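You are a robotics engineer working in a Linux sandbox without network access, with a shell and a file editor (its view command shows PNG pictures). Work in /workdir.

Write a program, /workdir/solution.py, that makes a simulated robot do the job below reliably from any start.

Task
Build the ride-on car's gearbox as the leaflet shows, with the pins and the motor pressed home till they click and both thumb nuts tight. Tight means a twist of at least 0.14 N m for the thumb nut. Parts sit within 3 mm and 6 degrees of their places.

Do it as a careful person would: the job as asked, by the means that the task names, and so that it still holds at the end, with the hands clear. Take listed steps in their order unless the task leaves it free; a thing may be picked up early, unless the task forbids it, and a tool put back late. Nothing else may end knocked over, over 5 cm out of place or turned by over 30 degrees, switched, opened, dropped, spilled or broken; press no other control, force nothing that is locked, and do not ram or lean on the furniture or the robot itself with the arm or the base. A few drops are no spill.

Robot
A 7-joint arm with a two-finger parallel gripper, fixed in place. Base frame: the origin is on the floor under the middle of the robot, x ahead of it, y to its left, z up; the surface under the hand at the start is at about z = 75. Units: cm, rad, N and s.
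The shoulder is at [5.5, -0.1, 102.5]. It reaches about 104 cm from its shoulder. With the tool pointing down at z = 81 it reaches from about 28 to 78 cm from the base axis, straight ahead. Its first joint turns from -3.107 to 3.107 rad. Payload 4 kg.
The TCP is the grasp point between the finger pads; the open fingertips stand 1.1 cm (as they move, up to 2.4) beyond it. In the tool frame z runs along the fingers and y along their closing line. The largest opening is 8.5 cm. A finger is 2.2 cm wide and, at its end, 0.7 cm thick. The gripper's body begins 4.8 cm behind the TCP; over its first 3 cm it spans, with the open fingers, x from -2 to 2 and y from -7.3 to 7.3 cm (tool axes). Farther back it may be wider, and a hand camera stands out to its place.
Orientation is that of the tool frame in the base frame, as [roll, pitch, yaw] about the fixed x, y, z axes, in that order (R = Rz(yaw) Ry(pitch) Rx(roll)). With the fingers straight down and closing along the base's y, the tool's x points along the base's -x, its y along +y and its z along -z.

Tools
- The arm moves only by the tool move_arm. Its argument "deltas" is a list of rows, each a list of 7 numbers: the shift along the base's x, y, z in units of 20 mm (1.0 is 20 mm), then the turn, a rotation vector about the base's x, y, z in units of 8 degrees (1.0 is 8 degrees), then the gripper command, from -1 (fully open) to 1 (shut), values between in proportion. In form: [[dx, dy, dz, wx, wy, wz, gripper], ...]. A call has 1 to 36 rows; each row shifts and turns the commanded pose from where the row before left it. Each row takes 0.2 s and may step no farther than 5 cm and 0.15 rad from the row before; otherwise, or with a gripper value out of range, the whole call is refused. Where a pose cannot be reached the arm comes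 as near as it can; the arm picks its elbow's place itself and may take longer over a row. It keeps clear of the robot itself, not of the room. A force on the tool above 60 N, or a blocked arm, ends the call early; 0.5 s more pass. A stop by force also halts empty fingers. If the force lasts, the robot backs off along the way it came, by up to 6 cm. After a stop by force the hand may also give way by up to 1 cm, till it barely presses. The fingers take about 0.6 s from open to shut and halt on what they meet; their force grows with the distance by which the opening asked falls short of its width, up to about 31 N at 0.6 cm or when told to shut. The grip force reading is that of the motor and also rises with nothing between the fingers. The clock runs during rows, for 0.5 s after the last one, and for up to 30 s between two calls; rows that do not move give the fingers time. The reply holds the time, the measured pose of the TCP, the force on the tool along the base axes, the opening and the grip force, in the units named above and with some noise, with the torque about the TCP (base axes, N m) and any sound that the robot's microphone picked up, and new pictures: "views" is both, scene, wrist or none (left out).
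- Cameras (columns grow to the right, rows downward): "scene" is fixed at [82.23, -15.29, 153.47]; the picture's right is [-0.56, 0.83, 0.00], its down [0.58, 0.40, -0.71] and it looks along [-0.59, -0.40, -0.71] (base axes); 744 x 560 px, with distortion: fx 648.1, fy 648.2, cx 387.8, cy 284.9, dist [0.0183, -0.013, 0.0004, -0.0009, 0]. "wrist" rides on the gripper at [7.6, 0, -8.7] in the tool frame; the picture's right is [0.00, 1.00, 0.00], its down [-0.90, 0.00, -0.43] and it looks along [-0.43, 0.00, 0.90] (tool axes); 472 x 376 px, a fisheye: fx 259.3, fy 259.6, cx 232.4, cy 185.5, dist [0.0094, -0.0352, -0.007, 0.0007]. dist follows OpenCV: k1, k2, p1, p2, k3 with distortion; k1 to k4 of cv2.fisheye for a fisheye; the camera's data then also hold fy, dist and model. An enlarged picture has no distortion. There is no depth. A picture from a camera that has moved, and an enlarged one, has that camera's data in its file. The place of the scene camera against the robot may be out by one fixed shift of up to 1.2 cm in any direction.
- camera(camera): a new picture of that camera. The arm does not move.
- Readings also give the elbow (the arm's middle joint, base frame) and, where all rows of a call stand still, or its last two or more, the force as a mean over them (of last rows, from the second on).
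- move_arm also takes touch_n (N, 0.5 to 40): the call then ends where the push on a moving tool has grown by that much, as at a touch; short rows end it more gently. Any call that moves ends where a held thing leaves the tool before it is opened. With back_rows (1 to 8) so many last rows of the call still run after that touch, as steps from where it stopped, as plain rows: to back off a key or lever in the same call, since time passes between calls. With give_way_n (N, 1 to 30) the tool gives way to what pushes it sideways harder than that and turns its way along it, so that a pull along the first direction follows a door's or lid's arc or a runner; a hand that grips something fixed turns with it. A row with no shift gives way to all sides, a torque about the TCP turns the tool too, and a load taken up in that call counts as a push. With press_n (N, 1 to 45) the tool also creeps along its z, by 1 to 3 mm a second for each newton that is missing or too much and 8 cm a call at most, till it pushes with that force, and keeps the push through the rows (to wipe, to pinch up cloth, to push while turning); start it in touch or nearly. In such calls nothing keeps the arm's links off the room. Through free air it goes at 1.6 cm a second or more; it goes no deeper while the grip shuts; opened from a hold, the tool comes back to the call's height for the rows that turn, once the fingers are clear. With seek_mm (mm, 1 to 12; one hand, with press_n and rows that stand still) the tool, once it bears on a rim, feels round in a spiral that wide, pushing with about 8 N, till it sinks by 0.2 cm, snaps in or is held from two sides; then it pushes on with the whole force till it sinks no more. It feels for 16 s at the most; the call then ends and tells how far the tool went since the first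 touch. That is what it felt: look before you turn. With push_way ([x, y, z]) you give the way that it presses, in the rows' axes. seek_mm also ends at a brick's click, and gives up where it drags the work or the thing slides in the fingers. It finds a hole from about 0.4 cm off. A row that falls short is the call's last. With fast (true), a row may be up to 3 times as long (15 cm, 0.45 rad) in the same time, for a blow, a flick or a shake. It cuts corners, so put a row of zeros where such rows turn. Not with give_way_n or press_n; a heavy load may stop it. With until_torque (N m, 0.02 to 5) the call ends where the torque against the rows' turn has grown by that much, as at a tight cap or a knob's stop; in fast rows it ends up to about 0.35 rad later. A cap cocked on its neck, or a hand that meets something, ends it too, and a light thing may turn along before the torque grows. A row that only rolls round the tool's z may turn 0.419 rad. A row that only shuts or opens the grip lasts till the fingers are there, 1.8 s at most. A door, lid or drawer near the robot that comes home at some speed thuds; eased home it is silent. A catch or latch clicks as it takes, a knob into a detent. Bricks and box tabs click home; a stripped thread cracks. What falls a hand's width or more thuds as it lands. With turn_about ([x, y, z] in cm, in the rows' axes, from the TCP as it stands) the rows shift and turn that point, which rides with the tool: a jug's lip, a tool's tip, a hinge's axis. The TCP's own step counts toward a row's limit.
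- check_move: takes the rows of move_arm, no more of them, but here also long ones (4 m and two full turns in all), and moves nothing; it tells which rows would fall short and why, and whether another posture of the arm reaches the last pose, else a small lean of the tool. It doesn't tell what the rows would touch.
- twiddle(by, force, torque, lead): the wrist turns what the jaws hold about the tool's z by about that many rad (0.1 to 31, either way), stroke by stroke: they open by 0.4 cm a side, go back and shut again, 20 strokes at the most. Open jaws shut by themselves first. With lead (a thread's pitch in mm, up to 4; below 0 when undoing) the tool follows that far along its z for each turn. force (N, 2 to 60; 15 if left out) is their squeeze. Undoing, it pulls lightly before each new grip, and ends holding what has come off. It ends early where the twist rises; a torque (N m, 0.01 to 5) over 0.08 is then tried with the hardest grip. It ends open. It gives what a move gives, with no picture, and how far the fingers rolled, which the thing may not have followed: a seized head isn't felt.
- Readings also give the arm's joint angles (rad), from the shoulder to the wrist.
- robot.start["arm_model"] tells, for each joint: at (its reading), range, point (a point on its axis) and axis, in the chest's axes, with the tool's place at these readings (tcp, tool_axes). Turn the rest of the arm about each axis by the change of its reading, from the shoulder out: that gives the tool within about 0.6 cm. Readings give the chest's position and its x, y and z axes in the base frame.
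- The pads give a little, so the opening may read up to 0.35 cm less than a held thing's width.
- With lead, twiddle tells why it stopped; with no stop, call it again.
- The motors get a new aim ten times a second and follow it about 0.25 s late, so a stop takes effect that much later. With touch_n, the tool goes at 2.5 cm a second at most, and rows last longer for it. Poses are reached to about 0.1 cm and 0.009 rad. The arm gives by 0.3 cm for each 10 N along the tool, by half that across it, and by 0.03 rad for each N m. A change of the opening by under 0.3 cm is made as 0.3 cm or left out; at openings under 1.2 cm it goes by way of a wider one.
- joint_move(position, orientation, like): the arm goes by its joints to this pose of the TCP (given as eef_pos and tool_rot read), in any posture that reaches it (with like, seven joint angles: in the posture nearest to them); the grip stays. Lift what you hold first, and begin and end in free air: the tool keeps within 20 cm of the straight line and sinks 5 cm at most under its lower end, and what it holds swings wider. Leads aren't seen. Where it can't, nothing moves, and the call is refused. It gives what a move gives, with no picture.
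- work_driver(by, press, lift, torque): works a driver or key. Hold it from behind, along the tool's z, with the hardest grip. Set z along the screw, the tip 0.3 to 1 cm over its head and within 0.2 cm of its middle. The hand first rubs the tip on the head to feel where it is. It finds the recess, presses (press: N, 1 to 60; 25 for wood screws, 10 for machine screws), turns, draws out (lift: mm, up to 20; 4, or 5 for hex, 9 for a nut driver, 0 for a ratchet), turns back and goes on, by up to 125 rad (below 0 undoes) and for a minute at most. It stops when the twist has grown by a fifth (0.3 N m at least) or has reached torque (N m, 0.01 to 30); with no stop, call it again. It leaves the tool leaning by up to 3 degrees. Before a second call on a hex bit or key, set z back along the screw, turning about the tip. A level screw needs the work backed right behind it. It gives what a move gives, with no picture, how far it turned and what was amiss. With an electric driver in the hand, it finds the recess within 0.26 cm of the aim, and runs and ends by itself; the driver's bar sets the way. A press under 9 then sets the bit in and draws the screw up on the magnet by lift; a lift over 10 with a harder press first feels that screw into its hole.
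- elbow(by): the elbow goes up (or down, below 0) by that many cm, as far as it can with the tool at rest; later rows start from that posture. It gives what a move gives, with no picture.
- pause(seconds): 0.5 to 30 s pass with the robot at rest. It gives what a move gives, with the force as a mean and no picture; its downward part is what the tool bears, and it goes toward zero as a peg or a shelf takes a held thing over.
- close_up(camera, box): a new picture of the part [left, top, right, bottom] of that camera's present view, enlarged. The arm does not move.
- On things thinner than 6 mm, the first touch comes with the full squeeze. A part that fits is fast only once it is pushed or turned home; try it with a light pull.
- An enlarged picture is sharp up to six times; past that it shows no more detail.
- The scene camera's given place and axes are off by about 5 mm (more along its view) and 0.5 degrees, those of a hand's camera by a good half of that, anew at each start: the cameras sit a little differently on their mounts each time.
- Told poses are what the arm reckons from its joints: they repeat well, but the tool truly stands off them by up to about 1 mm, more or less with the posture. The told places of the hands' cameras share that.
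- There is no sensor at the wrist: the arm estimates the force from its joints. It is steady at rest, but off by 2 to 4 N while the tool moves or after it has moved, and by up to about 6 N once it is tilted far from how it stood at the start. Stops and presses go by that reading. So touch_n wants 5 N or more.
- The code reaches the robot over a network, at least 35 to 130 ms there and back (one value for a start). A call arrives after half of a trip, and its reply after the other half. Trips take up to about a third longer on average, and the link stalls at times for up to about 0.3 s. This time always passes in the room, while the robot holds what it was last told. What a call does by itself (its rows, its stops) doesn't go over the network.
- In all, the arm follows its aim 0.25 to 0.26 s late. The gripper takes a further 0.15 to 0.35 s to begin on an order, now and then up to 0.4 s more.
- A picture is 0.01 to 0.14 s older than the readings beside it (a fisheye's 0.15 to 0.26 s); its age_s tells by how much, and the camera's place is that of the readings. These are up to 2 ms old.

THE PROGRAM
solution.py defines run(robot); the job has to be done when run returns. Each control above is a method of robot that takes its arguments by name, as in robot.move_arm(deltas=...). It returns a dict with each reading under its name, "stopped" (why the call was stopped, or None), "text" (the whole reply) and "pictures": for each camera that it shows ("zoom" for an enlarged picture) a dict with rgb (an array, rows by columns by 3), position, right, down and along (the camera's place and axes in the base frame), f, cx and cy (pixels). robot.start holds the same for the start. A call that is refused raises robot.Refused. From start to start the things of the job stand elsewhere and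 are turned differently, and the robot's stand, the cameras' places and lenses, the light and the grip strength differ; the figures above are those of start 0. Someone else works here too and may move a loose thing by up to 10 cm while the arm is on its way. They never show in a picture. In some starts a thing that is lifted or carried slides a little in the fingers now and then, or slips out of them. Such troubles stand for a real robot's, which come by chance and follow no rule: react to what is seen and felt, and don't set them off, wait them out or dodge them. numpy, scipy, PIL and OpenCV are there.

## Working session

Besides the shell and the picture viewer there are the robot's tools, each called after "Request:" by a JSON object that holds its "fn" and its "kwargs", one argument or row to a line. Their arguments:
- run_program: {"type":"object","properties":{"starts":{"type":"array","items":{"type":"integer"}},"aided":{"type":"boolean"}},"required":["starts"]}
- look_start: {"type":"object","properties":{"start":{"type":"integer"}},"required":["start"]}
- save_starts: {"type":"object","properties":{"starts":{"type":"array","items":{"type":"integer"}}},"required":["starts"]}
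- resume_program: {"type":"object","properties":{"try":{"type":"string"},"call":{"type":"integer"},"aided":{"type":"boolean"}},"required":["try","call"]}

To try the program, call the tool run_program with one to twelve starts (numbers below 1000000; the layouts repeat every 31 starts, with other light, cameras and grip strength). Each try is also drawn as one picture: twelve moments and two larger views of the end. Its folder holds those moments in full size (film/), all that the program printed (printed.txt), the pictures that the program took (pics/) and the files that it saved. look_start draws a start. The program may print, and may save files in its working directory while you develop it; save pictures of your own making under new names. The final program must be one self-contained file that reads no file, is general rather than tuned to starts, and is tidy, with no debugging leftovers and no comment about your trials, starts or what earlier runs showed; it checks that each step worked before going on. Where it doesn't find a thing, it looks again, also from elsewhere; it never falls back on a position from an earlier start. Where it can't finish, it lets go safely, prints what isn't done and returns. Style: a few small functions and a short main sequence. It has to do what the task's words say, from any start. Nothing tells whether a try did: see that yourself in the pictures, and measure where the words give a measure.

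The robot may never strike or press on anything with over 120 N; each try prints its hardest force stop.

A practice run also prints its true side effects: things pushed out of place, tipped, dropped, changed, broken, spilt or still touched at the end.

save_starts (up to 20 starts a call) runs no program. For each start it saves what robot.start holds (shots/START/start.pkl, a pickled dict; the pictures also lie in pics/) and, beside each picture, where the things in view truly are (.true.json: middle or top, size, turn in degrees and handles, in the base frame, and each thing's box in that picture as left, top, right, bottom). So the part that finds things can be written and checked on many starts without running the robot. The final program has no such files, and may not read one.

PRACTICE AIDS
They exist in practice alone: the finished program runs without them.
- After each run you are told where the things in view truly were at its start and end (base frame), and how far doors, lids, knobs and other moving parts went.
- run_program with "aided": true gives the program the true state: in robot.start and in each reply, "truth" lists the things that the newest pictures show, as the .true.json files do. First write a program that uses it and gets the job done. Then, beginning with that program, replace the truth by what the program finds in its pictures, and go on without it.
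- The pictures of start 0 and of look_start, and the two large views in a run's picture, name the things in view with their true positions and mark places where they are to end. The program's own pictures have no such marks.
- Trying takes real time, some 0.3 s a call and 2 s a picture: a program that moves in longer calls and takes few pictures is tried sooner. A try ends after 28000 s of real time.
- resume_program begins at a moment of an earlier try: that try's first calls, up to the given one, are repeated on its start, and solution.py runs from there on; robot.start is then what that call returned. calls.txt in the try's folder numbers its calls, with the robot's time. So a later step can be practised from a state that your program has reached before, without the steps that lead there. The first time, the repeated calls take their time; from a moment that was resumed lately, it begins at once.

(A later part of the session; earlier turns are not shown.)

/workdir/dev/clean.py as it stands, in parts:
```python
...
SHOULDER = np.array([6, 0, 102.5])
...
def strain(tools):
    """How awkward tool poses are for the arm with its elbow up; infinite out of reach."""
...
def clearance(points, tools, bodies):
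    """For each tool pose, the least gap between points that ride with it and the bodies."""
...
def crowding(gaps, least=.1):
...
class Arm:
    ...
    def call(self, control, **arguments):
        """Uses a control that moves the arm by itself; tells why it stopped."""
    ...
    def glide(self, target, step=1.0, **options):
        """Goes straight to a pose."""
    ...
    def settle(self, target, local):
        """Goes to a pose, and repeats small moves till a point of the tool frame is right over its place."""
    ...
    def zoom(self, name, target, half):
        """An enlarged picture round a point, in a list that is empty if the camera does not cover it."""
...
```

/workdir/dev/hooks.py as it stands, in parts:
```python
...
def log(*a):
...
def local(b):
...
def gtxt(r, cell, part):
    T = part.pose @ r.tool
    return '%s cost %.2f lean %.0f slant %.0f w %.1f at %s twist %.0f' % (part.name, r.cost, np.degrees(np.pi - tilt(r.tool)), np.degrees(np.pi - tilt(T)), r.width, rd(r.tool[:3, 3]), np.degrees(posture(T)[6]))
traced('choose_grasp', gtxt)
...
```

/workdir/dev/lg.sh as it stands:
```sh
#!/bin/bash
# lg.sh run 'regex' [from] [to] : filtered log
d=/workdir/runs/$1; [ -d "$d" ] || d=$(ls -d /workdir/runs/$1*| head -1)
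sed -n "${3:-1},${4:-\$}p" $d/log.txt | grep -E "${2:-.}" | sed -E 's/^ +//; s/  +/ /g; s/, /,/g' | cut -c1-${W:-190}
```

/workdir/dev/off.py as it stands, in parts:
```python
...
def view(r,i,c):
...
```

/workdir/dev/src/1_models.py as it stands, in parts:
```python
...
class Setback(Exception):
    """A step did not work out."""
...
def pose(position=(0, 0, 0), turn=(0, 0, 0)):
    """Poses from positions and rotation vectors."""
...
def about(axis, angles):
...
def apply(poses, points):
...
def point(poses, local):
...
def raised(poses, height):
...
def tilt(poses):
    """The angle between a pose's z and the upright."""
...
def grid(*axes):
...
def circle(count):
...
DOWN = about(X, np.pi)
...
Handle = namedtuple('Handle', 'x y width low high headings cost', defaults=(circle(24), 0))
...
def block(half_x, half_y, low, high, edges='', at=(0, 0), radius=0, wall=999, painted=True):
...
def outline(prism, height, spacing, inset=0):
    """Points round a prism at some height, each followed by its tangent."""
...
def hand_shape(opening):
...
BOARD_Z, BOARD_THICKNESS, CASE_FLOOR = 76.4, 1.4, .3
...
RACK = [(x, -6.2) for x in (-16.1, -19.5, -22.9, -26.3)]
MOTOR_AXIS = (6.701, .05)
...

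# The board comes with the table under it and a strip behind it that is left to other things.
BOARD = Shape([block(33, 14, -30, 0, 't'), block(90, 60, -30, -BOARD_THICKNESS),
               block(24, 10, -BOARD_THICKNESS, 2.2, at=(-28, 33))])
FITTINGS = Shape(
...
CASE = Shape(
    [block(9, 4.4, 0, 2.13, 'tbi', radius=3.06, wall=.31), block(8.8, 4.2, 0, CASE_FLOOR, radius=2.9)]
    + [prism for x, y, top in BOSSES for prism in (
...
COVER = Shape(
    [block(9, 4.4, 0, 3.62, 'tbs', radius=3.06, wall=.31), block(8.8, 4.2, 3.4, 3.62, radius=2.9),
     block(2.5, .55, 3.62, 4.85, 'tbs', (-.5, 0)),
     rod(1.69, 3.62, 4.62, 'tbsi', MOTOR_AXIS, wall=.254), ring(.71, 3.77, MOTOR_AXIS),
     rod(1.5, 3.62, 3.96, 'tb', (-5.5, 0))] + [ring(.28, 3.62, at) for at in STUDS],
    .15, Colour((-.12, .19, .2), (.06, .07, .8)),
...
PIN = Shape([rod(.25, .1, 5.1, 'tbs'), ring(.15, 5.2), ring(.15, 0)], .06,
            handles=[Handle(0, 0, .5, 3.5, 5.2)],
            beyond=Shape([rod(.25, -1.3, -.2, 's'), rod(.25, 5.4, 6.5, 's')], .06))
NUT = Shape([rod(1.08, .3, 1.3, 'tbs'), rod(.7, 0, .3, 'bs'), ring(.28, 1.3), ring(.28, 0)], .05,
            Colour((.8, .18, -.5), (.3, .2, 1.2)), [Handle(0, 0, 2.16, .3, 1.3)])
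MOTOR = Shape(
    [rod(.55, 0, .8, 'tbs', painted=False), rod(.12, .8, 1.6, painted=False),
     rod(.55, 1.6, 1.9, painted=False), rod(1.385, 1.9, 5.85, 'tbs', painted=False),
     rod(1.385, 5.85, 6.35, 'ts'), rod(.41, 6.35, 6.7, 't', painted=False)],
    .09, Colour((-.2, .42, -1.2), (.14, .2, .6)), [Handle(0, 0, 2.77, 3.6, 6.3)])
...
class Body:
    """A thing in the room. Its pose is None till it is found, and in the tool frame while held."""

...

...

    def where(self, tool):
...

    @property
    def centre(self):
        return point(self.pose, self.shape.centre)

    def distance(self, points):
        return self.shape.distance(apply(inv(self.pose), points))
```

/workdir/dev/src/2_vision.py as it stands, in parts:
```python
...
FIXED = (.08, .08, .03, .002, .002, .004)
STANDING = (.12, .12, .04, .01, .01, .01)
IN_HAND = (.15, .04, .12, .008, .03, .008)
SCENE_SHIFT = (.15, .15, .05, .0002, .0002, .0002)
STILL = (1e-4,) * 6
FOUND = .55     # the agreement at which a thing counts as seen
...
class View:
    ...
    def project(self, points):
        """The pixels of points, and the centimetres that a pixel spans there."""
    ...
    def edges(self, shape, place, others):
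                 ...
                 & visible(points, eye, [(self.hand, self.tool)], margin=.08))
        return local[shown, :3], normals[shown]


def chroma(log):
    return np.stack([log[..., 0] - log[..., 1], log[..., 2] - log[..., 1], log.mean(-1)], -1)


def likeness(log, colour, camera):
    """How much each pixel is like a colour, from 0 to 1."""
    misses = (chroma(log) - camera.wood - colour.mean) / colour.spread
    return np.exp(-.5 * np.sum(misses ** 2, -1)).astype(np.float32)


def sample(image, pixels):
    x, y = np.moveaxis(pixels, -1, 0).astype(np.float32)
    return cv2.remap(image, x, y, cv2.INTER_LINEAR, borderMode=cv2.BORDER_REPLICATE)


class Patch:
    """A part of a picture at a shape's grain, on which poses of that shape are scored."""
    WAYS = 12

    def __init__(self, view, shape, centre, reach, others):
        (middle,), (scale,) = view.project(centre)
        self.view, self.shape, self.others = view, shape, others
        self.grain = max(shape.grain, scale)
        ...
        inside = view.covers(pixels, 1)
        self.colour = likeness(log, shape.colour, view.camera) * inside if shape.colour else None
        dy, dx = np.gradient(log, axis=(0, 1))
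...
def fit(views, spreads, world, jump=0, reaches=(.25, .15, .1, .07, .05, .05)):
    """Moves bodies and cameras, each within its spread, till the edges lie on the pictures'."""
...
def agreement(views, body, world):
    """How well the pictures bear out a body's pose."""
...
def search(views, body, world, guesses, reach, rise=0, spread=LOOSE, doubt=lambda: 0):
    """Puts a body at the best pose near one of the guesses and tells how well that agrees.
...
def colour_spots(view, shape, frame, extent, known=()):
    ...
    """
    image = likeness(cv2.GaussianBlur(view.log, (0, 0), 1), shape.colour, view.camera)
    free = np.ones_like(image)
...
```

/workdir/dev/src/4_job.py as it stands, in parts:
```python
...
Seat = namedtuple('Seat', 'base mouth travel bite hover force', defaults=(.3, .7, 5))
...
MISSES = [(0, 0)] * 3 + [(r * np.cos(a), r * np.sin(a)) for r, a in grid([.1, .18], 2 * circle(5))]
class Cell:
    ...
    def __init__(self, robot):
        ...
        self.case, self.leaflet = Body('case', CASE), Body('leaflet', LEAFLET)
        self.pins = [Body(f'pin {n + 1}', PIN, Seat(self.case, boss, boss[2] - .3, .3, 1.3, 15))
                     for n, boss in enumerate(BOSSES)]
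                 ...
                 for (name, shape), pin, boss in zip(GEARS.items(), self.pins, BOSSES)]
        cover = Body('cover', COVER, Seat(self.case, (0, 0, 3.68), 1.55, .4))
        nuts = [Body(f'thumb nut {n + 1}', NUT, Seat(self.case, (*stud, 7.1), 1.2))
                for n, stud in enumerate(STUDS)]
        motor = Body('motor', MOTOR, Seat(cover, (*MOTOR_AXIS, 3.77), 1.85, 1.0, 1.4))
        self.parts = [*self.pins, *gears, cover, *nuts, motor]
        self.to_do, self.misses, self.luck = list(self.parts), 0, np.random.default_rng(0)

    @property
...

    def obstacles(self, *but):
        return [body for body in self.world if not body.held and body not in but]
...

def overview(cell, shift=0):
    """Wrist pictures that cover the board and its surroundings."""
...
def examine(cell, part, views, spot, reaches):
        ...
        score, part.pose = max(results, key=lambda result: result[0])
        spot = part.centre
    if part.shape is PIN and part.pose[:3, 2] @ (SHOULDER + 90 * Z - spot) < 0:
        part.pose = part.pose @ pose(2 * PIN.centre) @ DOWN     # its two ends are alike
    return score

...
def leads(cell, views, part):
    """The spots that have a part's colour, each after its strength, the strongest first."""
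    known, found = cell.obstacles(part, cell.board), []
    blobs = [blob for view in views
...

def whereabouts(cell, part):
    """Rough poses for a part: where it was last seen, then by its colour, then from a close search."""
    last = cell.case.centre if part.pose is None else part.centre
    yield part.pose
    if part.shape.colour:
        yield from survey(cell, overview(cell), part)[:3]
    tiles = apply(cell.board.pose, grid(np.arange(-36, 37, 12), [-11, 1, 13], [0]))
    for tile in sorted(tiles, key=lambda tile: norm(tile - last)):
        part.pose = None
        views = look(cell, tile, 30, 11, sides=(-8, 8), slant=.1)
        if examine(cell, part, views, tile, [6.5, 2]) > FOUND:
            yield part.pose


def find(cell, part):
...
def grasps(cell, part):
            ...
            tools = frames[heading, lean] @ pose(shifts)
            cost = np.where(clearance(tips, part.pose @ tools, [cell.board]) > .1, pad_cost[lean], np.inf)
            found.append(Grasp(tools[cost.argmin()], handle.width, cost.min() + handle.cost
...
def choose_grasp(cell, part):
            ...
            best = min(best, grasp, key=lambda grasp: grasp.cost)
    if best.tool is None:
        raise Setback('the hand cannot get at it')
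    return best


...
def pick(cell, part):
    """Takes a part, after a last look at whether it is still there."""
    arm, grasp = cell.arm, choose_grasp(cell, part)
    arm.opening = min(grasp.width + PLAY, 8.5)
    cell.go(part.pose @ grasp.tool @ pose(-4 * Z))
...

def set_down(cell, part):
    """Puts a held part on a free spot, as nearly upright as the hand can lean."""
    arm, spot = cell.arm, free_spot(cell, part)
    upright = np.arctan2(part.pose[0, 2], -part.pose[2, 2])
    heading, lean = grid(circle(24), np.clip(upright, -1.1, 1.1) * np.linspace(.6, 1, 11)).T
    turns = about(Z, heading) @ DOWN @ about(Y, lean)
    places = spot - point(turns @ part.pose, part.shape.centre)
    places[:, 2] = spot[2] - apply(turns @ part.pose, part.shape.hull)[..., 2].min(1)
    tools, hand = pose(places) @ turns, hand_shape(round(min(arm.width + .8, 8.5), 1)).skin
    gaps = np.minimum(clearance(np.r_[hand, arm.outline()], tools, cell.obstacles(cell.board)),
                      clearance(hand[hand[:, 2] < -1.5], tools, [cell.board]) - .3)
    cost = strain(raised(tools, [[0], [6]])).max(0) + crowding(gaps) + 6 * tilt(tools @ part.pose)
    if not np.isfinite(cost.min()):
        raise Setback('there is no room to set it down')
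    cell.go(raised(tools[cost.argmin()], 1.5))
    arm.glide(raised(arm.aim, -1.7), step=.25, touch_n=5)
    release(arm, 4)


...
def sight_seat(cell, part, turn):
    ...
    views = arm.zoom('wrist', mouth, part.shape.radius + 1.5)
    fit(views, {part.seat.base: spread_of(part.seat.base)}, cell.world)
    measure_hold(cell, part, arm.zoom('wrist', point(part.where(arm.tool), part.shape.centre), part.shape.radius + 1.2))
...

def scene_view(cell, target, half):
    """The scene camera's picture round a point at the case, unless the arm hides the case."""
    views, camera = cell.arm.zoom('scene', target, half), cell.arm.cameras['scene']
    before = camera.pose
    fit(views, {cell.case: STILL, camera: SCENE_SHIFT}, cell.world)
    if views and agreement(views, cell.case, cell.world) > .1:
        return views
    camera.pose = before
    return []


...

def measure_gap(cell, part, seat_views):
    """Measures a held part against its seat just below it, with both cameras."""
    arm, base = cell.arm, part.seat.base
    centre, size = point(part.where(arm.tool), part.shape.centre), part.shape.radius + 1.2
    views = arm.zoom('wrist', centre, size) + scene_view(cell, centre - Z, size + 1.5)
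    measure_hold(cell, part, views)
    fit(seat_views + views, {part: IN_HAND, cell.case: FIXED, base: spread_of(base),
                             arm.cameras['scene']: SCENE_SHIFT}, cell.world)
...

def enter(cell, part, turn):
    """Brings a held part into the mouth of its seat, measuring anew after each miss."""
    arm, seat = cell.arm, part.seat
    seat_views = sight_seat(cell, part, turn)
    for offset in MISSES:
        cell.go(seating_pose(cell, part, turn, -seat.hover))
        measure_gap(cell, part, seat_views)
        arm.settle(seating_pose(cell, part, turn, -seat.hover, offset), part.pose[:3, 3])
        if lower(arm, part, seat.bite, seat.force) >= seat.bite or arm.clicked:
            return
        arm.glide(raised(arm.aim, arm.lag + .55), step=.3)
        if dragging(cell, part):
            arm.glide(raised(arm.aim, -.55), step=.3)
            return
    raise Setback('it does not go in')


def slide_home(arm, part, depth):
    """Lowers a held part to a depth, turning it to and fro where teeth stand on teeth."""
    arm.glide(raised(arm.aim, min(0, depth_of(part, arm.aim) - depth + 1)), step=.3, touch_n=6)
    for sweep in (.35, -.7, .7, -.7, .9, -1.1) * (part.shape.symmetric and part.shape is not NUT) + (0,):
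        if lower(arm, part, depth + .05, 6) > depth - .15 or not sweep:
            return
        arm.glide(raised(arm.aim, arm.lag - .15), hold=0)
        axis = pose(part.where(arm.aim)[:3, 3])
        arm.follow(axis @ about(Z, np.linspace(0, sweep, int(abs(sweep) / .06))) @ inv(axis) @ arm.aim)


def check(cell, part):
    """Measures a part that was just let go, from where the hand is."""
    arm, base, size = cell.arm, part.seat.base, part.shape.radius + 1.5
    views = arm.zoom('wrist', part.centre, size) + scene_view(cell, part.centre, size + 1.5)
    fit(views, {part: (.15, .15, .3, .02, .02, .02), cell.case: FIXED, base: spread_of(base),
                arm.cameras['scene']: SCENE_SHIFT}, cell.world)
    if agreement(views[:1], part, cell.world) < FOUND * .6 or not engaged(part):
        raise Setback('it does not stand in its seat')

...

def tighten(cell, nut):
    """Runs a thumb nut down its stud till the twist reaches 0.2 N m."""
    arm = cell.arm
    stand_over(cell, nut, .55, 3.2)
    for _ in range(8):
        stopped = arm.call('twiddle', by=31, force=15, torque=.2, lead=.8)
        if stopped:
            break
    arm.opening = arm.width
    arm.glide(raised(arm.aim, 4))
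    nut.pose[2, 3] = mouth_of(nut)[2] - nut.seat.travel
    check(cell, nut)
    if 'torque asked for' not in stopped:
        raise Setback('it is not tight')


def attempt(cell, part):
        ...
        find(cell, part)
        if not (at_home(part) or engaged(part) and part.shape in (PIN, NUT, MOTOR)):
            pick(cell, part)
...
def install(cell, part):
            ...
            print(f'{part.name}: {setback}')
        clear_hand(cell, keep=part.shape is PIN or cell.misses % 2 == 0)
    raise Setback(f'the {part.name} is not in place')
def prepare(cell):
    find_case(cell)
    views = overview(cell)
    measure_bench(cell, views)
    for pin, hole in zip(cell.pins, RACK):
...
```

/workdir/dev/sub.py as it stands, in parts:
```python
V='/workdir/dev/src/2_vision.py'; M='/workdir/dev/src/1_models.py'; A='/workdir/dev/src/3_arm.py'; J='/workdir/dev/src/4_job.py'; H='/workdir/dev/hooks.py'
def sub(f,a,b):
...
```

```bash
cd /workdir/dev; cat > /tmp/e5.py <<'EOF'
import sys; sys.path.insert(0,'/workdir/dev')
from sub import *
# floor goes with the board
sub(M,"radius=3.06, wall=.31), block(8.8, 4.2, 0, CASE_FLOOR, radius=2.9)]","radius=3.06, wall=.31)]")
sub(M,"""# The board comes with the table under it and a strip behind it that is left to other things.
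""","""# The board comes with the table, the case's floor, and a strip behind it that is left to other things.
""")
sub(M,"               block(24, 10, -BOARD","               block(8.8, 4.2, -30, CASE_FLOOR, radius=2.9), block(24, 10, -BOARD")
sub(M,"handles=[Handle(0, 0, .5, 3.5, 5.2)],","handles=[Handle(0, 0, .5, low, low + 1.7, cost=cost) for low, cost in ((3.5, 0), (2.6, 2), (1.75, 3))],")
# changes
sub(V,'''        return local[shown, :3], normals[shown]


def chroma(log):
    return np.stack([log[..., 0] - log[..., 1], log[..., 2] - log[..., 1], log.mean(-1)], -1)


def likeness(log, colour, camera):
    """How much each pixel is like a colour, from 0 to 1."""
    misses = (chroma(log) - camera.wood - colour.mean) / colour.spread
    return np.exp(-.5 * np.sum(misses ** 2, -1)).astype(np.float32)
''','''        return local[shown, :3], normals[shown]

    def likeness(self, log, colour):
        """How much each pixel is like a colour, from 0 to 1."""
        misses = (chroma(log) - self.camera.wood - colour.mean) / colour.spread
        return np.exp(-.5 * np.sum(misses ** 2, -1)).astype(np.float32)


class Change(View):
    """What is new in a view against an earlier one from the same place; it stands in for a colour."""

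    def __init__(self, view, earlier):
        vars(self).update(vars(view))
        marks = apply(pose((*view.pose[:2, 3], BOARD_Z)), grid([-9, 9], [-9, 9], [0]))
        warp = cv2.getPerspectiveTransform(*(np.float32(v.project(marks)[0]) for v in (earlier, view)))
        old = cv2.warpPerspective(earlier.log, warp, view.log.shape[1::-1], borderMode=cv2.BORDER_REPLICATE)
        self.log = view.log - np.clip(view.log, cv2.erode(old, None), cv2.dilate(old, None))

    def likeness(self, log, colour):
        return np.tanh(norm(log, axis=-1) / .25) ** 2


def chroma(log):
    return np.stack([log[..., 0] - log[..., 1], log[..., 2] - log[..., 1], log.mean(-1)], -1)
''')
sub(V,"likeness(log, shape.colour, view.camera) * inside","view.likeness(log, shape.colour) * inside")
sub(V,"likeness(cv2.GaussianBlur(view.log, (0, 0), 1), shape.colour, view.camera)","view.likeness(cv2.GaussianBlur(view.log, (0, 0), 1), shape.colour)")
func(J,'overview','''def overview(cell):
    """Wrist pictures that cover the board and its surroundings."""
    cell.arm.opening = 8.5
    stations = apply(cell.board.pose, grid([-33, -11, 11, 33], [2], [0]))
    return [view for station in stations for view in look(cell, station, 42, 25)]
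''')
sub(J,'''        spot = part.centre
    if part.shape is PIN and part.pose[:3, 2] @ (SHOULDER + 90 * Z - spot) < 0:
        part.pose = part.pose @ pose(2 * PIN.centre) @ DOWN     # its two ends are alike
''','''        spot = part.centre
''')
sub(J,"known, found = cell.obstacles(part, cell.board), []","known, found = cell.obstacles(part, cell.board) if part.shape.colour else [], []")
func(J,'whereabouts','''def whereabouts(cell, part):
    """Rough poses for a part: where it was last, then from a new overview, then from a close search."""
    last = cell.case.centre if part.pose is None else part.centre
    yield part.pose
    if part.shape is PIN:
        yield cell.board.pose @ pose((*RACK[cell.pins.index(part)], 0))
    views = overview(cell)
    yield from survey(cell, views if part.shape.colour else list(map(Change, views, cell.first_views)), part)[:3]
    tiles = apply(cell.board.pose, grid(np.arange(-36, 37, 12), [-11, 1, 13], [0]))
    for tile in sorted(tiles, key=lambda tile: norm(tile - last)):
        part.pose = None
        if examine(cell, part, look(cell, tile, 30, 11, sides=(-8, 8), slant=.1), tile, [6.5, 2]) > FOUND:
            yield part.pose
''')
sub(J,"""    views = overview(cell)
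    measure_bench(cell, views)""","""    views = cell.first_views = overview(cell)
    measure_bench(cell, views)""")
sub(J,"""        cover = Body('cover'""","""        self.cover = Body('cover'""")
sub(J,"Seat(cover, (*MOTOR_AXIS","Seat(self.cover, (*MOTOR_AXIS")
sub(J,"[*self.pins, *gears, cover, *nuts, motor]","[*self.pins, *gears, self.cover, *nuts, motor]")
sub(J,"        self.to_do, self.misses, self.luck = list(self.parts), 0, np.random.default_rng(0)\n","        self.to_do, self.first_views = list(self.parts), []\n        self.misses, self.luck = 0, np.random.default_rng(0)\n")
sub(J,"boss[2] - .3, .3, 1.3, 15))","boss[2] - .3, .3, 1.3, 12))")
sub(J,"(*stud, 7.1), 1.2))","(*stud, 7.1), 1.2, .45))")
sub(J,'''    def obstacles(self, *but):''','''    @property
    def housing(self):
        return [self.case] if self.cover in self.to_do else [self.case, self.cover]

    def obstacles(self, *but):''')
# grasps
sub(J,"[cell.board]) > .1, pad_cost[lean], np.inf)","[cell.board]) > .02, pad_cost[lean], np.inf)")
sub(J,'''    if best.tool is None:
        raise Setback('the hand cannot get at it')
    return best
''','''    return best
''')
sub(J,'''    arm, grasp = cell.arm, choose_grasp(cell, part)
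''','''    ends = [part.pose, part.pose @ pose(2 * PIN.centre) @ DOWN] if part.shape is PIN else [part.pose]
    options = [(choose_grasp(cell, Body(part.name, part.shape, part.seat, end)), end) for end in ends]
    arm, (grasp, part.pose) = cell.arm, min(options, key=lambda option: option[0].cost)
    if grasp.tool is None:
        raise Setback('the hand cannot get at it')
''')
sub(J,'''    options = [(choose_grasp(cell, Body(part.name, part.shape, part.seat, end)), end) for end in ends]
    arm, (grasp, part.pose) = cell.arm, min(options, key=lambda option: option[0].cost)
''','''    arm, options = cell.arm, []
    for part.pose in ends:
        options.append((choose_grasp(cell, part), part.pose))
    grasp, part.pose = min(options, key=lambda option: option[0].cost)
''')
func(J,'set_down','''def set_down(cell, part):
    """Puts a held part on a free spot, as nearly upright as the hand can lean; a pin as nearly flat."""
    arm, spot = cell.arm, free_spot(cell, part)
    heading, lean = grid(circle(18), np.linspace(-1.1, 1.1, 37)).T
    turns = about(Z, heading) @ DOWN @ about(Y, lean)
    places = spot - point(turns @ part.pose, part.shape.centre)
    places[:, 2] = spot[2] - apply(turns @ part.pose, part.shape.hull)[..., 2].min(1)
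    tools, hand = pose(places) @ turns, hand_shape(round(min(arm.width + .8, 8.5), 1)).skin
    gaps = np.minimum(clearance(np.r_[hand, arm.outline()], tools, cell.obstacles(cell.board)),
                      clearance(hand[hand[:, 2] < -1.5], tools, [cell.board]) - .3)
    askew = abs(tilt(tools @ part.pose) - np.pi / 2 * (part.shape is PIN))
    cost = strain(raised(tools, [[0], [6]])).max(0) + crowding(gaps) + 6 * askew
    if not np.isfinite(cost.min()):
        raise Setback('there is no room to set it down')
    cell.go(raised(tools[cost.argmin()], 1.5))
    arm.glide(raised(arm.aim, -1.6), step=.25, touch_n=5)
    release(arm, 4)
''')
func(J,'scene_view','''def scene_view(cell, target, half):
    """The scene camera's picture round a point of the gearbox, unless the arm hides the gearbox."""
    views, camera = cell.arm.zoom('scene', target, half), cell.arm.cameras['scene']
    before = camera.pose
    fit(views, {**dict.fromkeys(cell.housing, STILL), camera: SCENE_SHIFT}, cell.world)
    if views and agreement(views, cell.housing[-1], cell.world) > .1:
        return views
    camera.pose = before
    return []
''')
func(J,'spread_of','''def surroundings(cell, part):
    """The spreads of all that a part at its seat is measured against."""
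    return {part.seat.base: STANDING, **dict.fromkeys(cell.housing, FIXED), cell.arm.cameras['scene']: SCENE_SHIFT}
''')
sub(J,"{part.seat.base: spread_of(part.seat.base)}","{part.seat.base: surroundings(cell, part)[part.seat.base]}")
func(J,'measure_gap','''def measure_gap(cell, part, seat_views):
    """Measures a held part against its seat just below it, with both cameras."""
    arm = cell.arm
    centre, size = point(part.where(arm.tool), part.shape.centre), part.shape.radius + 1.2
    views = arm.zoom('wrist', centre, size) + scene_view(cell, centre - Z, size + 1.5)
    fit(seat_views + views, {part: IN_HAND, **surroundings(cell, part)}, cell.world, reaches=(.15, .1, .07, .05, .05))
''')
func(J,'enter','''def enter(cell, part, turn):
    """Brings a held part into the mouth of its seat, measuring anew after each miss."""
    arm, seat = cell.arm, part.seat
    for miss, offset in enumerate(MISSES):
        if miss % 2 == 0:
            seat_views = sight_seat(cell, part, turn)
        cell.go(seating_pose(cell, part, turn, -seat.hover))
        measure_gap(cell, part, seat_views)
        arm.settle(seating_pose(cell, part, turn, -seat.hover, offset), part.pose[:3, 3])
        depth = lower(arm, part, seat.bite, seat.force)
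        if depth >= seat.bite or arm.clicked:
            return
        if depth < -.15:
            part.pose = inv(arm.tool) @ raised(part.where(arm.tool), max(depth, -.5))
        arm.glide(raised(arm.aim, arm.lag + .55), step=.3)
        if dragging(cell, part):
            arm.glide(raised(arm.aim, -.55), step=.3)
            return
    raise Setback('it does not go in')
''')
func(J,'slide_home','''def slide_home(arm, part, depth):
    """Lowers a held part to a depth; where teeth stand on teeth, lifts it clear and turns it a little."""
    arm.glide(raised(arm.aim, min(0, depth_of(part, arm.aim) - depth + 1)), step=.3, touch_n=6)
    for turn in np.radians([8, 8, 8, -32, -8, -8, 28, -8, 16, -24]):
        if lower(arm, part, depth + .05, 6) > depth - .2 or part.shape in (COVER, NUT):
            return
        arm.glide(raised(arm.aim, arm.lag + .15), hold=0)
        axis = pose(part.where(arm.aim)[:3, 3])
        arm.glide(axis @ about(Z, turn) @ inv(axis) @ arm.aim, hold=0)
    raise Setback('its teeth do not mesh')
''')
func(J,'check','''def check(cell, part):
    """Measures a part that was just let go, from where the hand is."""
    size = part.shape.radius + 1.5
    views = cell.arm.zoom('wrist', part.centre, size) + scene_view(cell, part.centre, size + 1.5)
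    fit(views, {part: (.15, .15, .3, .02, .02, .02), **surroundings(cell, part)}, cell.world)
    if agreement(views[:1], part, cell.world) < FOUND * .6 or not engaged(part):
        raise Setback('it does not stand in its seat')
''')
func(J,'tighten','''def tighten(cell, nut):
    """Runs a thumb nut down its stud till the twist reaches 0.2 N m."""
    arm, home = cell.arm, mouth_of(nut)[2] - nut.seat.travel
    nut.pose[2, 3] = np.clip(nut.pose[2, 3] + .15, home, home + .5)
    stand_over(cell, nut, .8, 3.2)
    for _ in range(4):
        stopped = arm.call('twiddle', by=31, force=15, torque=.2, lead=.8)
        if stopped:
            break
    arm.opening = arm.width
    arm.glide(raised(arm.aim, 4))
    nut.pose[2, 3] = home
    check(cell, nut)
    if 'torque asked for' not in stopped:
        raise Setback('it is not tight')
''')
sub(J,"engaged(part) and part.shape in (PIN, NUT, MOTOR)):","engaged(part) and part.shape in (PIN, NUT)):")
sub(J,"keep=part.shape is PIN or cell.misses % 2 == 0","keep=cell.misses % 2 == 0")
sub(H,"""    T = part.pose @ r.tool
""","""    if r.tool is None: return 'none'
    T = part.pose @ r.tool
""")
EOF
python3 /tmp/e5.py; grep -n "_pt\|ring(.28" src/1_models.py; grep -n "motor" ../runs/019_start13/log.txt | head; W=170 ./lg.sh 019_start13 'lower|gap|check|=====|!|SETBACK|attempt' | tail -90
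```

```text
264:     rod(1.5, 3.62, 3.96, 'tb', (-5.5, 0))] + [ring(.28, 3.62, at) for at in STUDS],
271:NUT = Shape([rod(1.08, .3, 1.3, 'tbs'), rod(.7, 0, .3, 'bs'), ring(.28, 1.3), ring(.28, 0)], .05,
29:    56 #24  search20 motor [17, 19] score 0.40 [1.34, -13.34, 4.66] t146.1 y-138.6 14.5s
30:    56 #24  search21 motor [17, 19] score 0.53 [0.96, -16.4, -2.13] t24.4 y96.5 15.2s
31:    56 #24  search22 motor [17] score 0.79 [-13.81, 23.74, 0.85] t38.3 y-35.8 8.6s
32:    56 #24  search23 motor [17] score 0.87 [-12.2, 27.56, 4.59] t116.8 y-89.5 8.6s
33:    56 #24  search24 motor [22, 19] score 0.41 [37.82, -21.06, 0.6] t47.6 y99.8 12.1s
34:    56 #24  search25 motor [22, 19] score 0.38 [37.84, -21.42, 0.6] t48.8 y99.2 10.3s
35:    56 #24  search26 motor [17, 19] score 1.24 [0.71, -9.54, 0.03] t0.1 y-59.2 10.9s
36:    56 #24  search27 motor [17, 19] score 1.24 [0.7, -9.5, 0.03] t0.5 y-75.8 9.6s
37:    56 #24  survey motor [[1.0, -9.0, 0.0], [1.0, -16.0, -2.0], None, [-12.0, 28.0, 5.0]] (91s)
38:   103 #30  search28 motor [26, 28, 30] score 1.70 [0.69, -9.51, 0.07] t0.2 y172.9 11.4s
1171 #508 measure_gap hand [-0.1,-0.06,2.73] ax [-0.006,0.001,-1.0] ERR@508 [-0.0,0.1,-0.1] tilt 0/1 
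1184 #520 lower 0.28 of 0.30 off [0.04,0.02] lag 0.33 F [-0.6,-0.4,4.2] 
1187 #526 measure_gap hand [-0.11,-0.06,2.76] ax [-0.009,0.001,-1.0] ERR@526 [-0.1,0.1,-0.1] tilt 0/1 
1194 #532 lower 0.31 of 0.30 off [-0.04,-0.07] lag -0.02 F [-0.8,1.3,0.7] 
1198 #535 lower 0.32 of 0.70 off [0.02,-0.08] lag 0.45 F [-2.4,1.1,7.6] 
1202 #540 check [2.4,3.01,6.16] t0.7 y-67.1 left 0.26 off [-0.07,0.06] ERR@540 [0.1,0.0,-0.0] tilt 1/0 
1208 #544 ! fingers rolled: 15.359
1270 #545 ! fingers rolled: 15.708
1340 #546 ! fingers rolled: 6.964
1340 #546 ! stopped: the twist at the wrist rose to the torque asked for
1391 #549 check [2.46,3.02,5.66] t0.9 y-72.6 left -0.24 off [-0.1,0.02] ERR@549 [-0.0,0.1,-0.1] tilt 1/0 
1391 #549 attempt thumb nut 2 HOME 
1391 #549 ===== motor
1427 #566 measure_gap hand [-0.03,-0.03,5.91] ax [0.005,-0.006,-1.0] ERR@566 [0.1,0.1,0.1] tilt 0/0 
1444 #581 lower 1.07 of 1.00 off [0.03,-0.02] lag 0.06 F [0.5,-1.3,0.7] 
1448 #584 lower 1.26 of 1.75 off [0.02,-0.06] lag 0.37 F [-0.3,-0.9,5.2] 
1451 #587 lower 1.27 of 1.75 off [0.01,-0.04] lag 0.38 F [-0.7,-0.6,6.9] 
1456 #590 lower 1.27 of 1.75 off [0.06,-0.06] lag 0.38 F [-0.9,-0.2,6.0] 
1461 #593 lower 1.28 of 1.75 off [0.01,-0.04] lag 0.37 F [-0.7,2.0,6.4] 
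1466 #596 lower 1.28 of 1.75 off [0.05,-0.05] lag 0.37 F [-1.7,-0.3,6.8] 
1472 #599 lower 1.28 of 1.75 off [0.02,-0.03] lag 0.37 F [-0.8,-0.3,6.9] 
1478 #602 lower 1.28 of 1.75 off [0.06,-0.03] lag 0.37 F [-0.6,-1.5,7.2] 
1480 #604 lower 1.32 of 2.15 off [0.04,-0.05] lag 1.09 F [-4.0,0.4,17.8] 
1485 #609 check SETBACK it does not stand in its seat
1485 #609 attempt SETBACK it does not stand in its seat
1526 #630 measure_gap hand [-0.93,-0.13,6.5] ax [0.134,0.019,-0.991] ERR@630 [0.1,0.0,0.1] tilt 1/1 
1537 #639 lower 1.01 of 1.00 off [0.02,-0.03] lag 0.02 F [-0.1,-0.3,0.4] 
1542 #643 lower 1.24 of 1.75 off [0.03,-0.03] lag 0.45 F [-1.7,0.5,7.8] 
1546 #646 lower 1.26 of 1.75 off [0.01,-0.03] lag 0.37 F [-0.7,-0.1,6.7] 
1550 #649 lower 1.27 of 1.75 off [0.0,-0.05] lag 0.37 F [-0.4,-0.2,5.5] 
1555 #652 lower 1.27 of 1.75 off [0.01,-0.02] lag 0.37 F [-0.8,-0.7,6.7] 
1560 #655 lower 1.26 of 1.75 off [0.01,-0.04] lag 0.38 F [-0.9,-0.1,6.2] 
1566 #658 lower 1.26 of 1.75 off [0.03,0.03] lag 0.37 F [0.1,0.2,6.2] 
1573 #662 lower 1.30 of 1.75 off [-0.01,-0.05] lag 0.45 F [-0.7,0.4,7.0] 
1576 #664 lower 1.33 of 2.15 off [0.07,-0.08] lag 1.12 F [-3.5,2.0,17.3] 
1580 #669 check [6.67,0.04,4.7] t0.8 y30.2 left 0.60 off [-0.02,0.01] ERR@669 [0.1,0.0,0.1] tilt 1/1 
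1596 #680 check [6.61,0.05,4.68] t1.2 y15.1 left 0.60 off [0.01,0.05] ERR@680 [0.1,0.1,0.1] tilt 1/1 
1596 #680 attempt SETBACK it has not clicked
1640 #704 check [6.6,0.01,4.68] t2.9 y40.6 left 0.59 off [-0.01,0.08] ERR@704 [0.1,0.0,0.0] tilt 3/3 
1640 #704 attempt SETBACK it has not clicked
1684 #728 check [6.59,0.01,4.69] t3.4 y47.3 left 0.59 off [0.0,0.08] ERR@728 [0.2,-0.0,0.1] tilt 3/4 
1684 #728 attempt SETBACK it has not clicked
1726 #748 check [6.56,0.0,4.69] t4.4 y48.2 left 0.60 off [0.01,0.1] ERR@748 [0.1,0.0,0.0] tilt 4/5 
1726 #748 attempt SETBACK it has not clicked
1772 #769 measure_gap hand [-0.52,0.05,6.18] ax [0.09,-0.019,-0.996] ERR@769 [0.1,0.1,0.1] tilt 6/6 
1785 #778 lower 1.07 of 1.00 off [-0.03,0.02] lag -0.05 F [-0.4,-0.5,0.7] 
1788 #781 lower 1.27 of 1.75 off [-0.03,-0.06] lag 0.38 F [-1.9,-0.7,7.4] 
1792 #784 lower 1.27 of 1.75 off [-0.01,-0.02] lag 0.37 F [-1.5,-1.7,7.2] 
1796 #787 lower 1.24 of 1.75 off [0.03,-0.01] lag 0.38 F [-0.9,-1.0,6.1] 
1801 #790 lower 1.25 of 1.75 off [0.02,-0.03] lag 0.37 F [-1.1,-1.4,6.7] 
1806 #793 lower 1.25 of 1.75 off [0.02,-0.03] lag 0.37 F [-1.9,-1.2,6.3] 
1812 #796 lower 1.25 of 1.75 off [-0.01,-0.02] lag 0.37 F [-0.8,-2.2,6.2] 
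1818 #799 lower 1.26 of 1.75 off [0.0,-0.04] lag 0.37 F [-0.6,-0.6,8.5] 
1821 #801 lower 1.33 of 2.15 off [0.05,-0.11] lag 1.10 F [-3.1,0.6,18.7] 
1826 #806 check SETBACK it does not stand in its seat
1826 #806 attempt SETBACK it does not stand in its seat
1867 #827 measure_gap hand [0.44,-0.07,5.77] ax [-0.06,0.007,-0.998] ERR@827 [0.1,0.0,0.1] tilt 0/1 
1878 #835 lower 1.07 of 1.00 off [0.06,-0.05] lag -0.09 F [0.2,-2.1,-1.5] 
1881 #838 lower 1.30 of 1.75 off [0.05,-0.03] lag 0.38 F [-0.7,-0.4,6.4] 
1885 #841 lower 1.30 of 1.75 off [0.02,-0.03] lag 0.38 F [-0.4,0.2,6.3] 
1890 #844 lower 1.30 of 1.75 off [0.06,-0.03] lag 0.38 F [-1.2,-0.8,6.7] 
1895 #847 lower 1.31 of 1.75 off [0.03,-0.0] lag 0.38 F [-3.7,-1.1,7.3] 
1900 #850 lower 1.31 of 1.75 off [0.07,-0.01] lag 0.37 F [-1.5,0.0,6.7] 
1905 #853 lower 1.33 of 1.75 off [0.03,-0.0] lag 0.38 F [-1.3,-0.3,5.8] 
1911 #856 lower 1.31 of 1.75 off [0.08,-0.04] lag 0.37 F [-1.3,-0.3,5.8] 
1914 #858 lower 1.37 of 2.15 off [0.08,-0.05] lag 1.10 F [-3.7,0.5,16.1] 
1918 #863 check [6.68,0.07,4.68] t0.8 y59.3 left 0.58 off [-0.01,-0.01] ERR@863 [0.2,0.0,0.0] tilt 1/6 
1933 #873 check SETBACK it does not stand in its seat
1933 #873 attempt SETBACK it does not stand in its seat
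1983 #893 measure_gap hand [-1.03,-0.12,6.16] ax [0.133,0.011,-0.991] ERR@893 [0.0,0.0,0.1] tilt 6/6 
1997 #906 lower 1.03 of 1.00 off [0.01,-0.01] lag -0.02 F [-0.1,-1.1,-0.5] 
2001 #909 lower 1.21 of 1.75 off [0.06,-0.04] lag 0.37 F [-1.3,-0.4,5.2] 
2004 #912 lower 1.23 of 1.75 off [0.04,-0.04] lag 0.37 F [-0.8,-0.9,7.5] 
2010 #916 lower 1.26 of 1.75 off [0.02,-0.06] lag 0.46 F [-0.2,-0.8,9.4] 
2015 #919 lower 1.26 of 1.75 off [0.03,-0.03] lag 0.38 F [-0.5,-0.2,6.8] 
2020 #922 lower 1.26 of 1.75 off [0.02,-0.02] lag 0.37 F [-1.8,-0.6,7.3] 
2026 #925 lower 1.24 of 1.75 off [0.02,0.0] lag 0.38 F [-0.6,-0.9,7.2] 
2033 #929 lower 1.27 of 1.75 off [0.07,-0.02] lag 0.45 F [-0.9,-2.3,9.0] 
2036 #931 lower 1.33 of 2.15 off [0.08,-0.06] lag 1.10 F [-3.5,-0.2,18.1] 
2041 #936 check [6.71,0.03,4.81] t1.1 y100.8 left 0.71 off [-0.04,-0.0] ERR@936 [0.2,0.1,0.2] tilt 1/3 
2060 #951 check [6.64,0.03,4.72] t1.8 y49.3 left 0.62 off [-0.02,0.03] ERR@951 [0.2,0.0,0.1] tilt 2/5 
2060 #951 attempt SETBACK it has not clicked
2105 #972 measure_gap hand [-0.42,-0.08,6.12] ax [0.038,0.007,-0.999] ERR@972 [0.1,0.0,0.1] tilt 1/1 
2120 #986 lower 1.05 of 1.00 off [0.02,-0.05] lag 0.04 F [0.3,-1.3,-0.3] 
2124 #989 lower 1.78 of 1.75 off [-0.01,0.0] lag 0.00 F [0.3,-1.4,-1.3] 
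2128 #993 lower 1.85 of 2.15 off [0.11,-0.08] lag 1.13 F [-2.6,0.4,15.7] 
2133 #998 check [6.66,0.04,4.1] t0.0 y-103.5 left 0.02 off [-0.03,0.0] ERR@998 [0.1,0.0,0.1] tilt 0/0 
2147 #1009 ! heard: snap
2150 #1012 check [6.66,0.06,3.99] t0.1 y132.9 left -0.10 off [-0.01,0.01] ERR@1012 [0.0,0.1,0.1] tilt 0/0 
2150 #1012 attempt motor HOME 
```

```bash
cd /workdir/dev; for r in 019_start13 019_start7 017_start14; do echo == $r; awk '/===== thumb nut 1/{f=1} /===== motor/{f=0} f' ../runs/$r/log.txt | grep -E 'lower|gap|check|=====|SETBACK|pick|choose' | cut -c1-150 | head -24; done
```

```text
== 019_start13
   728 #390  ===== thumb nut 1
   744 #396  choose_grasp thumb nut 1 cost 9.67 lean 78 slant 12 w 2.2 at [-1.87, 0.0, 1.2] twist -27 (9s)
   768 #401  pick w 2.12 hand [0.69, -0.0, 2.1] ax [-0.978, 0.0, -0.208] 
   812 #417  choose_grasp thumb nut 1 cost 8.74 lean 42 slant 48 w 2.2 at [-1.49, 0.0, 2.16] twist -55 (11s)
   841 #423  pick w 2.12 hand [-0.32, -0.0, 2.66] ax [0.669, 0.0, -0.743] 
   879 #438  choose_grasp thumb nut 1 cost 0.74 lean 0 slant 0 w 2.2 at [-0.0, 0.0, 2.66] twist 65 
   895 #443  pick w 2.20 hand [-0.04, -0.0, 2.72] ax [0.0, 0.0, -1.0] 
   903 #450  measure_gap hand [-0.11, -0.06, 2.85] ax [-0.01, -0.004, -1.0] ERR@450 [0.0, 0.2, -0.1] tilt 0/1 
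   915 #462  lower 0.28 of 0.30 off [0.02, 0.0] lag 0.30 F [-1.5, -1.0, 7.3] 
   918 #468  measure_gap hand [-0.12, -0.07, 2.83] ax [-0.0, -0.004, -1.0] ERR@468 [0.0, 0.1, -0.1] tilt 1/1 
   926 #474  lower 0.31 of 0.30 off [-0.09, 0.02] lag 0.11 F [-2.0, 0.1, 4.0] 
   929 #477  lower 0.83 of 0.70 off [-0.1, 0.08] lag -0.01 F [-1.7, 0.6, 2.2] 
   933 #482  check [-1.57, -3.25, 6.06] t0.0 y-95.5 left 0.16 off [-0.13, 0.08] ERR@482 [-0.1, 0.1, -0.2] tilt 0/0 
  1128 #491  check [-1.64, -3.2, 5.67] t0.5 y-70.0 left -0.23 off [-0.04, 0.1] ERR@491 [-0.0, 0.1, -0.0] tilt 1/0 
  1128 #491  ===== thumb nut 2
  1144 #497  choose_grasp thumb nut 2 cost 0.69 lean 0 slant 0 w 2.2 at [-0.0, 0.0, 2.66] twist 82 
  1163 #502  pick w 2.20 hand [0.04, -0.0, 2.58] ax [0.0, 0.0, -1.0] 
  1171 #508  measure_gap hand [-0.1, -0.06, 2.73] ax [-0.006, 0.001, -1.0] ERR@508 [-0.0, 0.1, -0.1] tilt 0/1 
  1184 #520  lower 0.28 of 0.30 off [0.04, 0.02] lag 0.33 F [-0.6, -0.4, 4.2] 
  1187 #526  measure_gap hand [-0.11, -0.06, 2.76] ax [-0.009, 0.001, -1.0] ERR@526 [-0.1, 0.1, -0.1] tilt 0/1 
  1194 #532  lower 0.31 of 0.30 off [-0.04, -0.07] lag -0.02 F [-0.8, 1.3, 0.7] 
  1198 #535  lower 0.32 of 0.70 off [0.02, -0.08] lag 0.45 F [-2.4, 1.1, 7.6] 
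  1202 #540  check [2.4, 3.01, 6.16] t0.7 y-67.1 left 0.26 off [-0.07, 0.06] ERR@540 [0.1, 0.0, -0.0] tilt 1/0 
  1391 #549  check [2.46, 3.02, 5.66] t0.9 y-72.6 left -0.24 off [-0.1, 0.02] ERR@549 [-0.0, 0.1, -0.1] tilt 1/0 
== 019_start7
   702 #367  ===== thumb nut 1
   724 #374  choose_grasp thumb nut 1 cost 0.69 lean 0 slant 0 w 2.2 at [-0.0, 0.0, 2.66] twist 21 
   740 #379  pick w 2.20 hand [-0.09, -0.0, 2.71] ax [0.0, 0.0, -1.0] 
   747 #385  measure_gap hand [-0.05, 0.06, 2.62] ax [0.004, 0.001, -1.0] ERR@385 [-0.0, -0.0, 0.1] tilt 0/1 
   758 #395  lower 0.39 of 0.30 off [-0.01, 0.07] lag 0.02 F [0.8, 0.9, -2.3] 
   764 #400  lower 0.69 of 0.70 off [-0.03, 0.02] lag 0.37 F [-2.4, 0.3, 5.3] 
   768 #405  check [-1.58, -3.09, 6.33] t0.9 y8.7 left 0.43 off [-0.01, -0.02] ERR@405 [0.0, -0.0, -0.0] tilt 1/0 
   961 #419  check [-1.56, -3.13, 5.87] t1.4 y-5.7 left -0.03 off [-0.05, -0.01] ERR@419 [0.0, -0.0, 0.0] tilt 1/0 
   961 #419  ===== thumb nut 2
   976 #425  choose_grasp thumb nut 2 cost 0.70 lean 0 slant 0 w 2.2 at [-0.0, 0.0, 2.66] twist 3 
   990 #430  pick w 2.20 hand [-0.11, -0.0, 2.74] ax [0.0, 0.0, -1.0] 
   995 #436  measure_gap hand [-0.15, 0.04, 2.8] ax [-0.008, 0.002, -1.0] ERR@436 [-0.1, 0.1, -0.2] tilt 0/1 
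  1006 #447  lower 0.20 of 0.30 off [0.06, -0.08] lag 0.33 F [-0.8, -0.7, 6.0] 
  1009 #453  measure_gap hand [-0.17, 0.03, 2.83] ax [-0.011, 0.002, -1.0] ERR@453 [-0.1, 0.0, -0.2] tilt 0/1 
  1019 #461  lower 0.22 of 0.30 off [0.09, -0.05] lag 0.37 F [-1.9, 0.4, 7.0] 
  1022 #467  measure_gap hand [-0.14, 0.03, 2.76] ax [-0.001, 0.002, -1.0] ERR@467 [0.0, 0.1, -0.1] tilt 0/1 
  1031 #475  lower 0.46 of 0.30 off [0.01, 0.05] lag -0.05 F [-0.2, 0.3, -1.4] 
  1034 #478  lower 0.84 of 0.70 off [-0.08, 0.01] lag -0.04 F [-2.4, 0.7, -1.5] 
  1039 #483  check [2.45, 3.01, 6.11] t0.4 y-81.1 left 0.21 off [-0.1, 0.03] ERR@483 [-0.0, 0.1, -0.2] tilt 0/0 
  1245 #493  check [2.37, 2.82, 6.38] t1.4 y-92.0 left 0.48 off [-0.18, 0.22] ERR@493 [0.3, -0.0, -0.5] tilt 1/8 
  1624 #625  attempt SETBACK it was not found
  2000 #750  attempt SETBACK it was not found
  2386 #881  attempt SETBACK it was not found
  2778 #1015  attempt SETBACK it was not found
== 017_start14
   930 #79  ===== thumb nut 1
   938 #83  choose_grasp thumb nut 1 cost 1.31 lean 6 slant 6 w 2.2 at [-0.14, 0.14, 2.7] twist -2 
   955 #88  pick w 2.20 hand [-0.03, -0.0, 2.67] ax [0.105, 0.0, -0.995] 
   962 #94  measure_gap hand [0.02, 0.0, 2.55] ax [0.099, 0.006, -0.995] ERR@94 [-0.0, -0.0, -0.0] tilt 1/1 
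   971 #102  lower 0.38 of 0.30 off [-0.02, -0.03] lag -0.06 F [0.6, 1.8, -0.3] 
   974 #104  lower 0.74 of 0.70 off [-0.03, -0.03] lag -0.04 F [0.6, 2.3, -1.6] 
   978 #109  check [-1.55, -3.09, 6.22] t1.2 y-155.9 left 0.32 off [-0.05, -0.01] ERR@109 [-0.1, 0.1, -0.1] tilt 1/0 
  1168 #118  check [-1.6, -3.04, 5.72] t1.4 y-155.6 left -0.18 off [-0.0, -0.06] ERR@118 [0.0, 0.1, -0.1] tilt 1/0 
  1168 #118  ===== thumb nut 2
  1175 #122  choose_grasp thumb nut 2 cost 0.70 lean 0 slant 0 w 2.2 at [-0.0, -0.0, 2.66] twist -33 
  1192 #127  pick w 2.20 hand [0.02, -0.0, 2.68] ax [0.0, 0.0, -1.0] 
  1197 #133  measure_gap hand [-0.05, -0.01, 2.7] ax [0.004, 0.01, -1.0] ERR@133 [-0.0, 0.2, -0.2] tilt 1/2 
  1208 #142  lower 0.26 of 0.30 off [-0.0, -0.04] lag 0.33 F [1.1, 1.9, 5.6] 
  1212 #148  measure_gap hand [-0.04, -0.0, 2.72] ax [-0.006, 0.016, -1.0] ERR@148 [0.0, 0.2, -0.2] tilt 1/1 
  1218 #153  lower 0.31 of 0.30 off [0.04, -0.05] lag 0.06 F [-0.1, 3.5, 1.5] 
  1221 #155  lower 0.32 of 0.70 off [0.04, -0.06] lag 0.38 F [-0.5, 4.8, 6.7] 
  1225 #158  lower 0.32 of 0.70 off [0.02, -0.06] lag 0.39 F [-1.0, 3.1, 7.1] 
  1230 #161  lower 0.32 of 0.70 off [0.03, -0.06] lag 0.39 F [1.2, 2.1, 5.9] 
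  1235 #164  lower 0.32 of 0.70 off [0.02, -0.07] lag 0.39 F [-0.6, 2.7, 5.1] 
  1240 #167  lower 0.32 of 0.70 off [0.05, -0.06] lag 0.39 F [1.4, 3.7, 6.0] 
  1246 #170  lower 0.33 of 0.70 off [0.03, -0.05] lag 0.38 F [0.0, 1.8, 6.7] 
  1252 #173  lower 0.33 of 0.70 off [0.02, -0.02] lag 0.38 F [-2.1, 3.4, 7.2] 
  1257 #178  check [2.39, 3.03, 6.2] t0.8 y-109.9 left 0.30 off [0.01, 0.07] ERR@178 [0.0, 0.0, -0.1] tilt 1/0 
  1452 #192  check [2.35, 3.01, 5.64] t1.1 y-112.6 left -0.26 off [0.05, 0.1] ERR@192 [-0.0, 0.1, -0.2] tilt 1/0 
```

```bash
cd /workdir/dev; grep -E "#(450|508|482) " ../runs/019_start13/log.txt | cut -c1-200; grep -E "#(436|385) " ../runs/019_start7/log.txt | cut -c1-200
```

```text
   903 #450  fit170 [450] case d[-0.0, 0.0, -0.0] r0.0 a[0.07] | scene d[0.07, -0.07, 0.0] r0.0
   903 #450  fit171 [449] thumb nut 1 d[-0.05, 0.0, 0.06] r0.1 a[1.02]
   903 #450  search172 thumb nut 1 [449] score 0.67 hand [-0.88, -0.05, 3.88] ax [0.022, -0.003, -1.0] 0.2s
   903 #450  fit173 [446, 449] thumb nut 1 d[0.0, -0.0, 0.01] r0.1 a[0.56, 1.01] | case d[0.01, -0.0, 0.0] r0.0 a[0.01, -0.02] | scene d[0.0, 0.0, 0.0] r0.0
   903 #450  measure_gap hand [-0.11, -0.06, 2.85] ax [-0.01, -0.004, -1.0] ERR@450 [0.0, 0.2, -0.1] tilt 0/1 
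   933 #482  fit179 [482] case d[-0.0, 0.0, 0.0] r0.0 a[0.03] | scene d[0.1, 0.01, 0.0] r0.0
   933 #482  fit180 [481] thumb nut 1 d[-0.03, -0.0, -0.21] r0.3 a[1.25] | case d[0.0, 0.0, 0.0] r0.0 a[-0.0] | scene d[0.0, 0.0, 0.0] r0.0
   933 #482  check [-1.57, -3.25, 6.06] t0.0 y-95.5 left 0.16 off [-0.13, 0.08] ERR@482 [-0.1, 0.1, -0.2] tilt 0/0 
  1171 #508  fit190 [508] case d[-0.0, 0.0, -0.0] r0.0 a[0.0] | scene d[0.07, -0.0, 0.0] r0.0
  1171 #508  fit191 [507] thumb nut 2 d[-0.03, 0.01, 0.03] r0.1 a[1.12]
  1171 #508  search192 thumb nut 2 [507] score 0.72 hand [-0.78, -0.03, 3.76] ax [-0.011, 0.0, -1.0] 0.3s
  1171 #508  fit193 [504, 507] thumb nut 2 d[-0.01, -0.01, 0.02] r0.1 a[0.72, 1.12] | case d[-0.0, 0.0, -0.0] r0.1 a[0.28, -0.01] | scene d[0.0, 0.0, 0.0] r0.0
  1171 #508  measure_gap hand [-0.1, -0.06, 2.73] ax [-0.006, 0.001, -1.0] ERR@508 [-0.0, 0.1, -0.1] tilt 0/1 
   747 #385  fit150 [385] case d[-0.0, -0.0, -0.0] r0.0 a[0.11] | scene d[-0.05, -0.03, -0.01] r0.0
   747 #385  fit151 [384, 385] thumb nut 1 d[0.14, 0.01, -0.16] r0.9 a[1.1, 0.51]
   747 #385  search152 thumb nut 1 [384, 385] score 0.81 hand [0.01, 0.07, 2.65] ax [-0.028, 0.002, -1.0] 0.5s
   747 #385  fit153 [381, 384, 385] thumb nut 1 d[-0.05, -0.0, -0.03] r1.4 a[0.72, 1.08, 0.49] | case d[0.0, -0.0, -0.0] r0.1 a[0.02, -0.01, 0.11] | scene d[-0.0, -0.0, -0.0] r0.0
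   747 #385  measure_gap hand [-0.05, 0.06, 2.62] ax [0.004, 0.001, -1.0] ERR@385 [-0.0, -0.0, 0.1] tilt 0/1 
   995 #436  fit165 [436] case d[-0.0, 0.0, -0.0] r0.0 a[0.02] | scene d[-0.01, -0.05, -0.0] r0.0
   995 #436  fit166 [435] thumb nut 2 d[-0.02, 0.02, 0.02] r0.1 a[1.15]
   995 #436  search167 thumb nut 2 [435] score 0.58 hand [-0.4, 0.03, 3.91] ax [-0.487, 0.002, -0.874] 0.3s
   995 #436  fit168 [432, 435] thumb nut 2 d[0.02, -0.01, -0.02] r0.2 a[0.72, 1.13] | case d[-0.03, -0.03, -0.0] r0.1 a[0.28, -0.01] | scene d[0.0, 0.0, 0.0] r0.0
   995 #436  measure_gap hand [-0.15, 0.04, 2.8] ax [-0.008, 0.002, -1.0] ERR@436 [-0.1, 0.1, -0.2] tilt 0/1 
```

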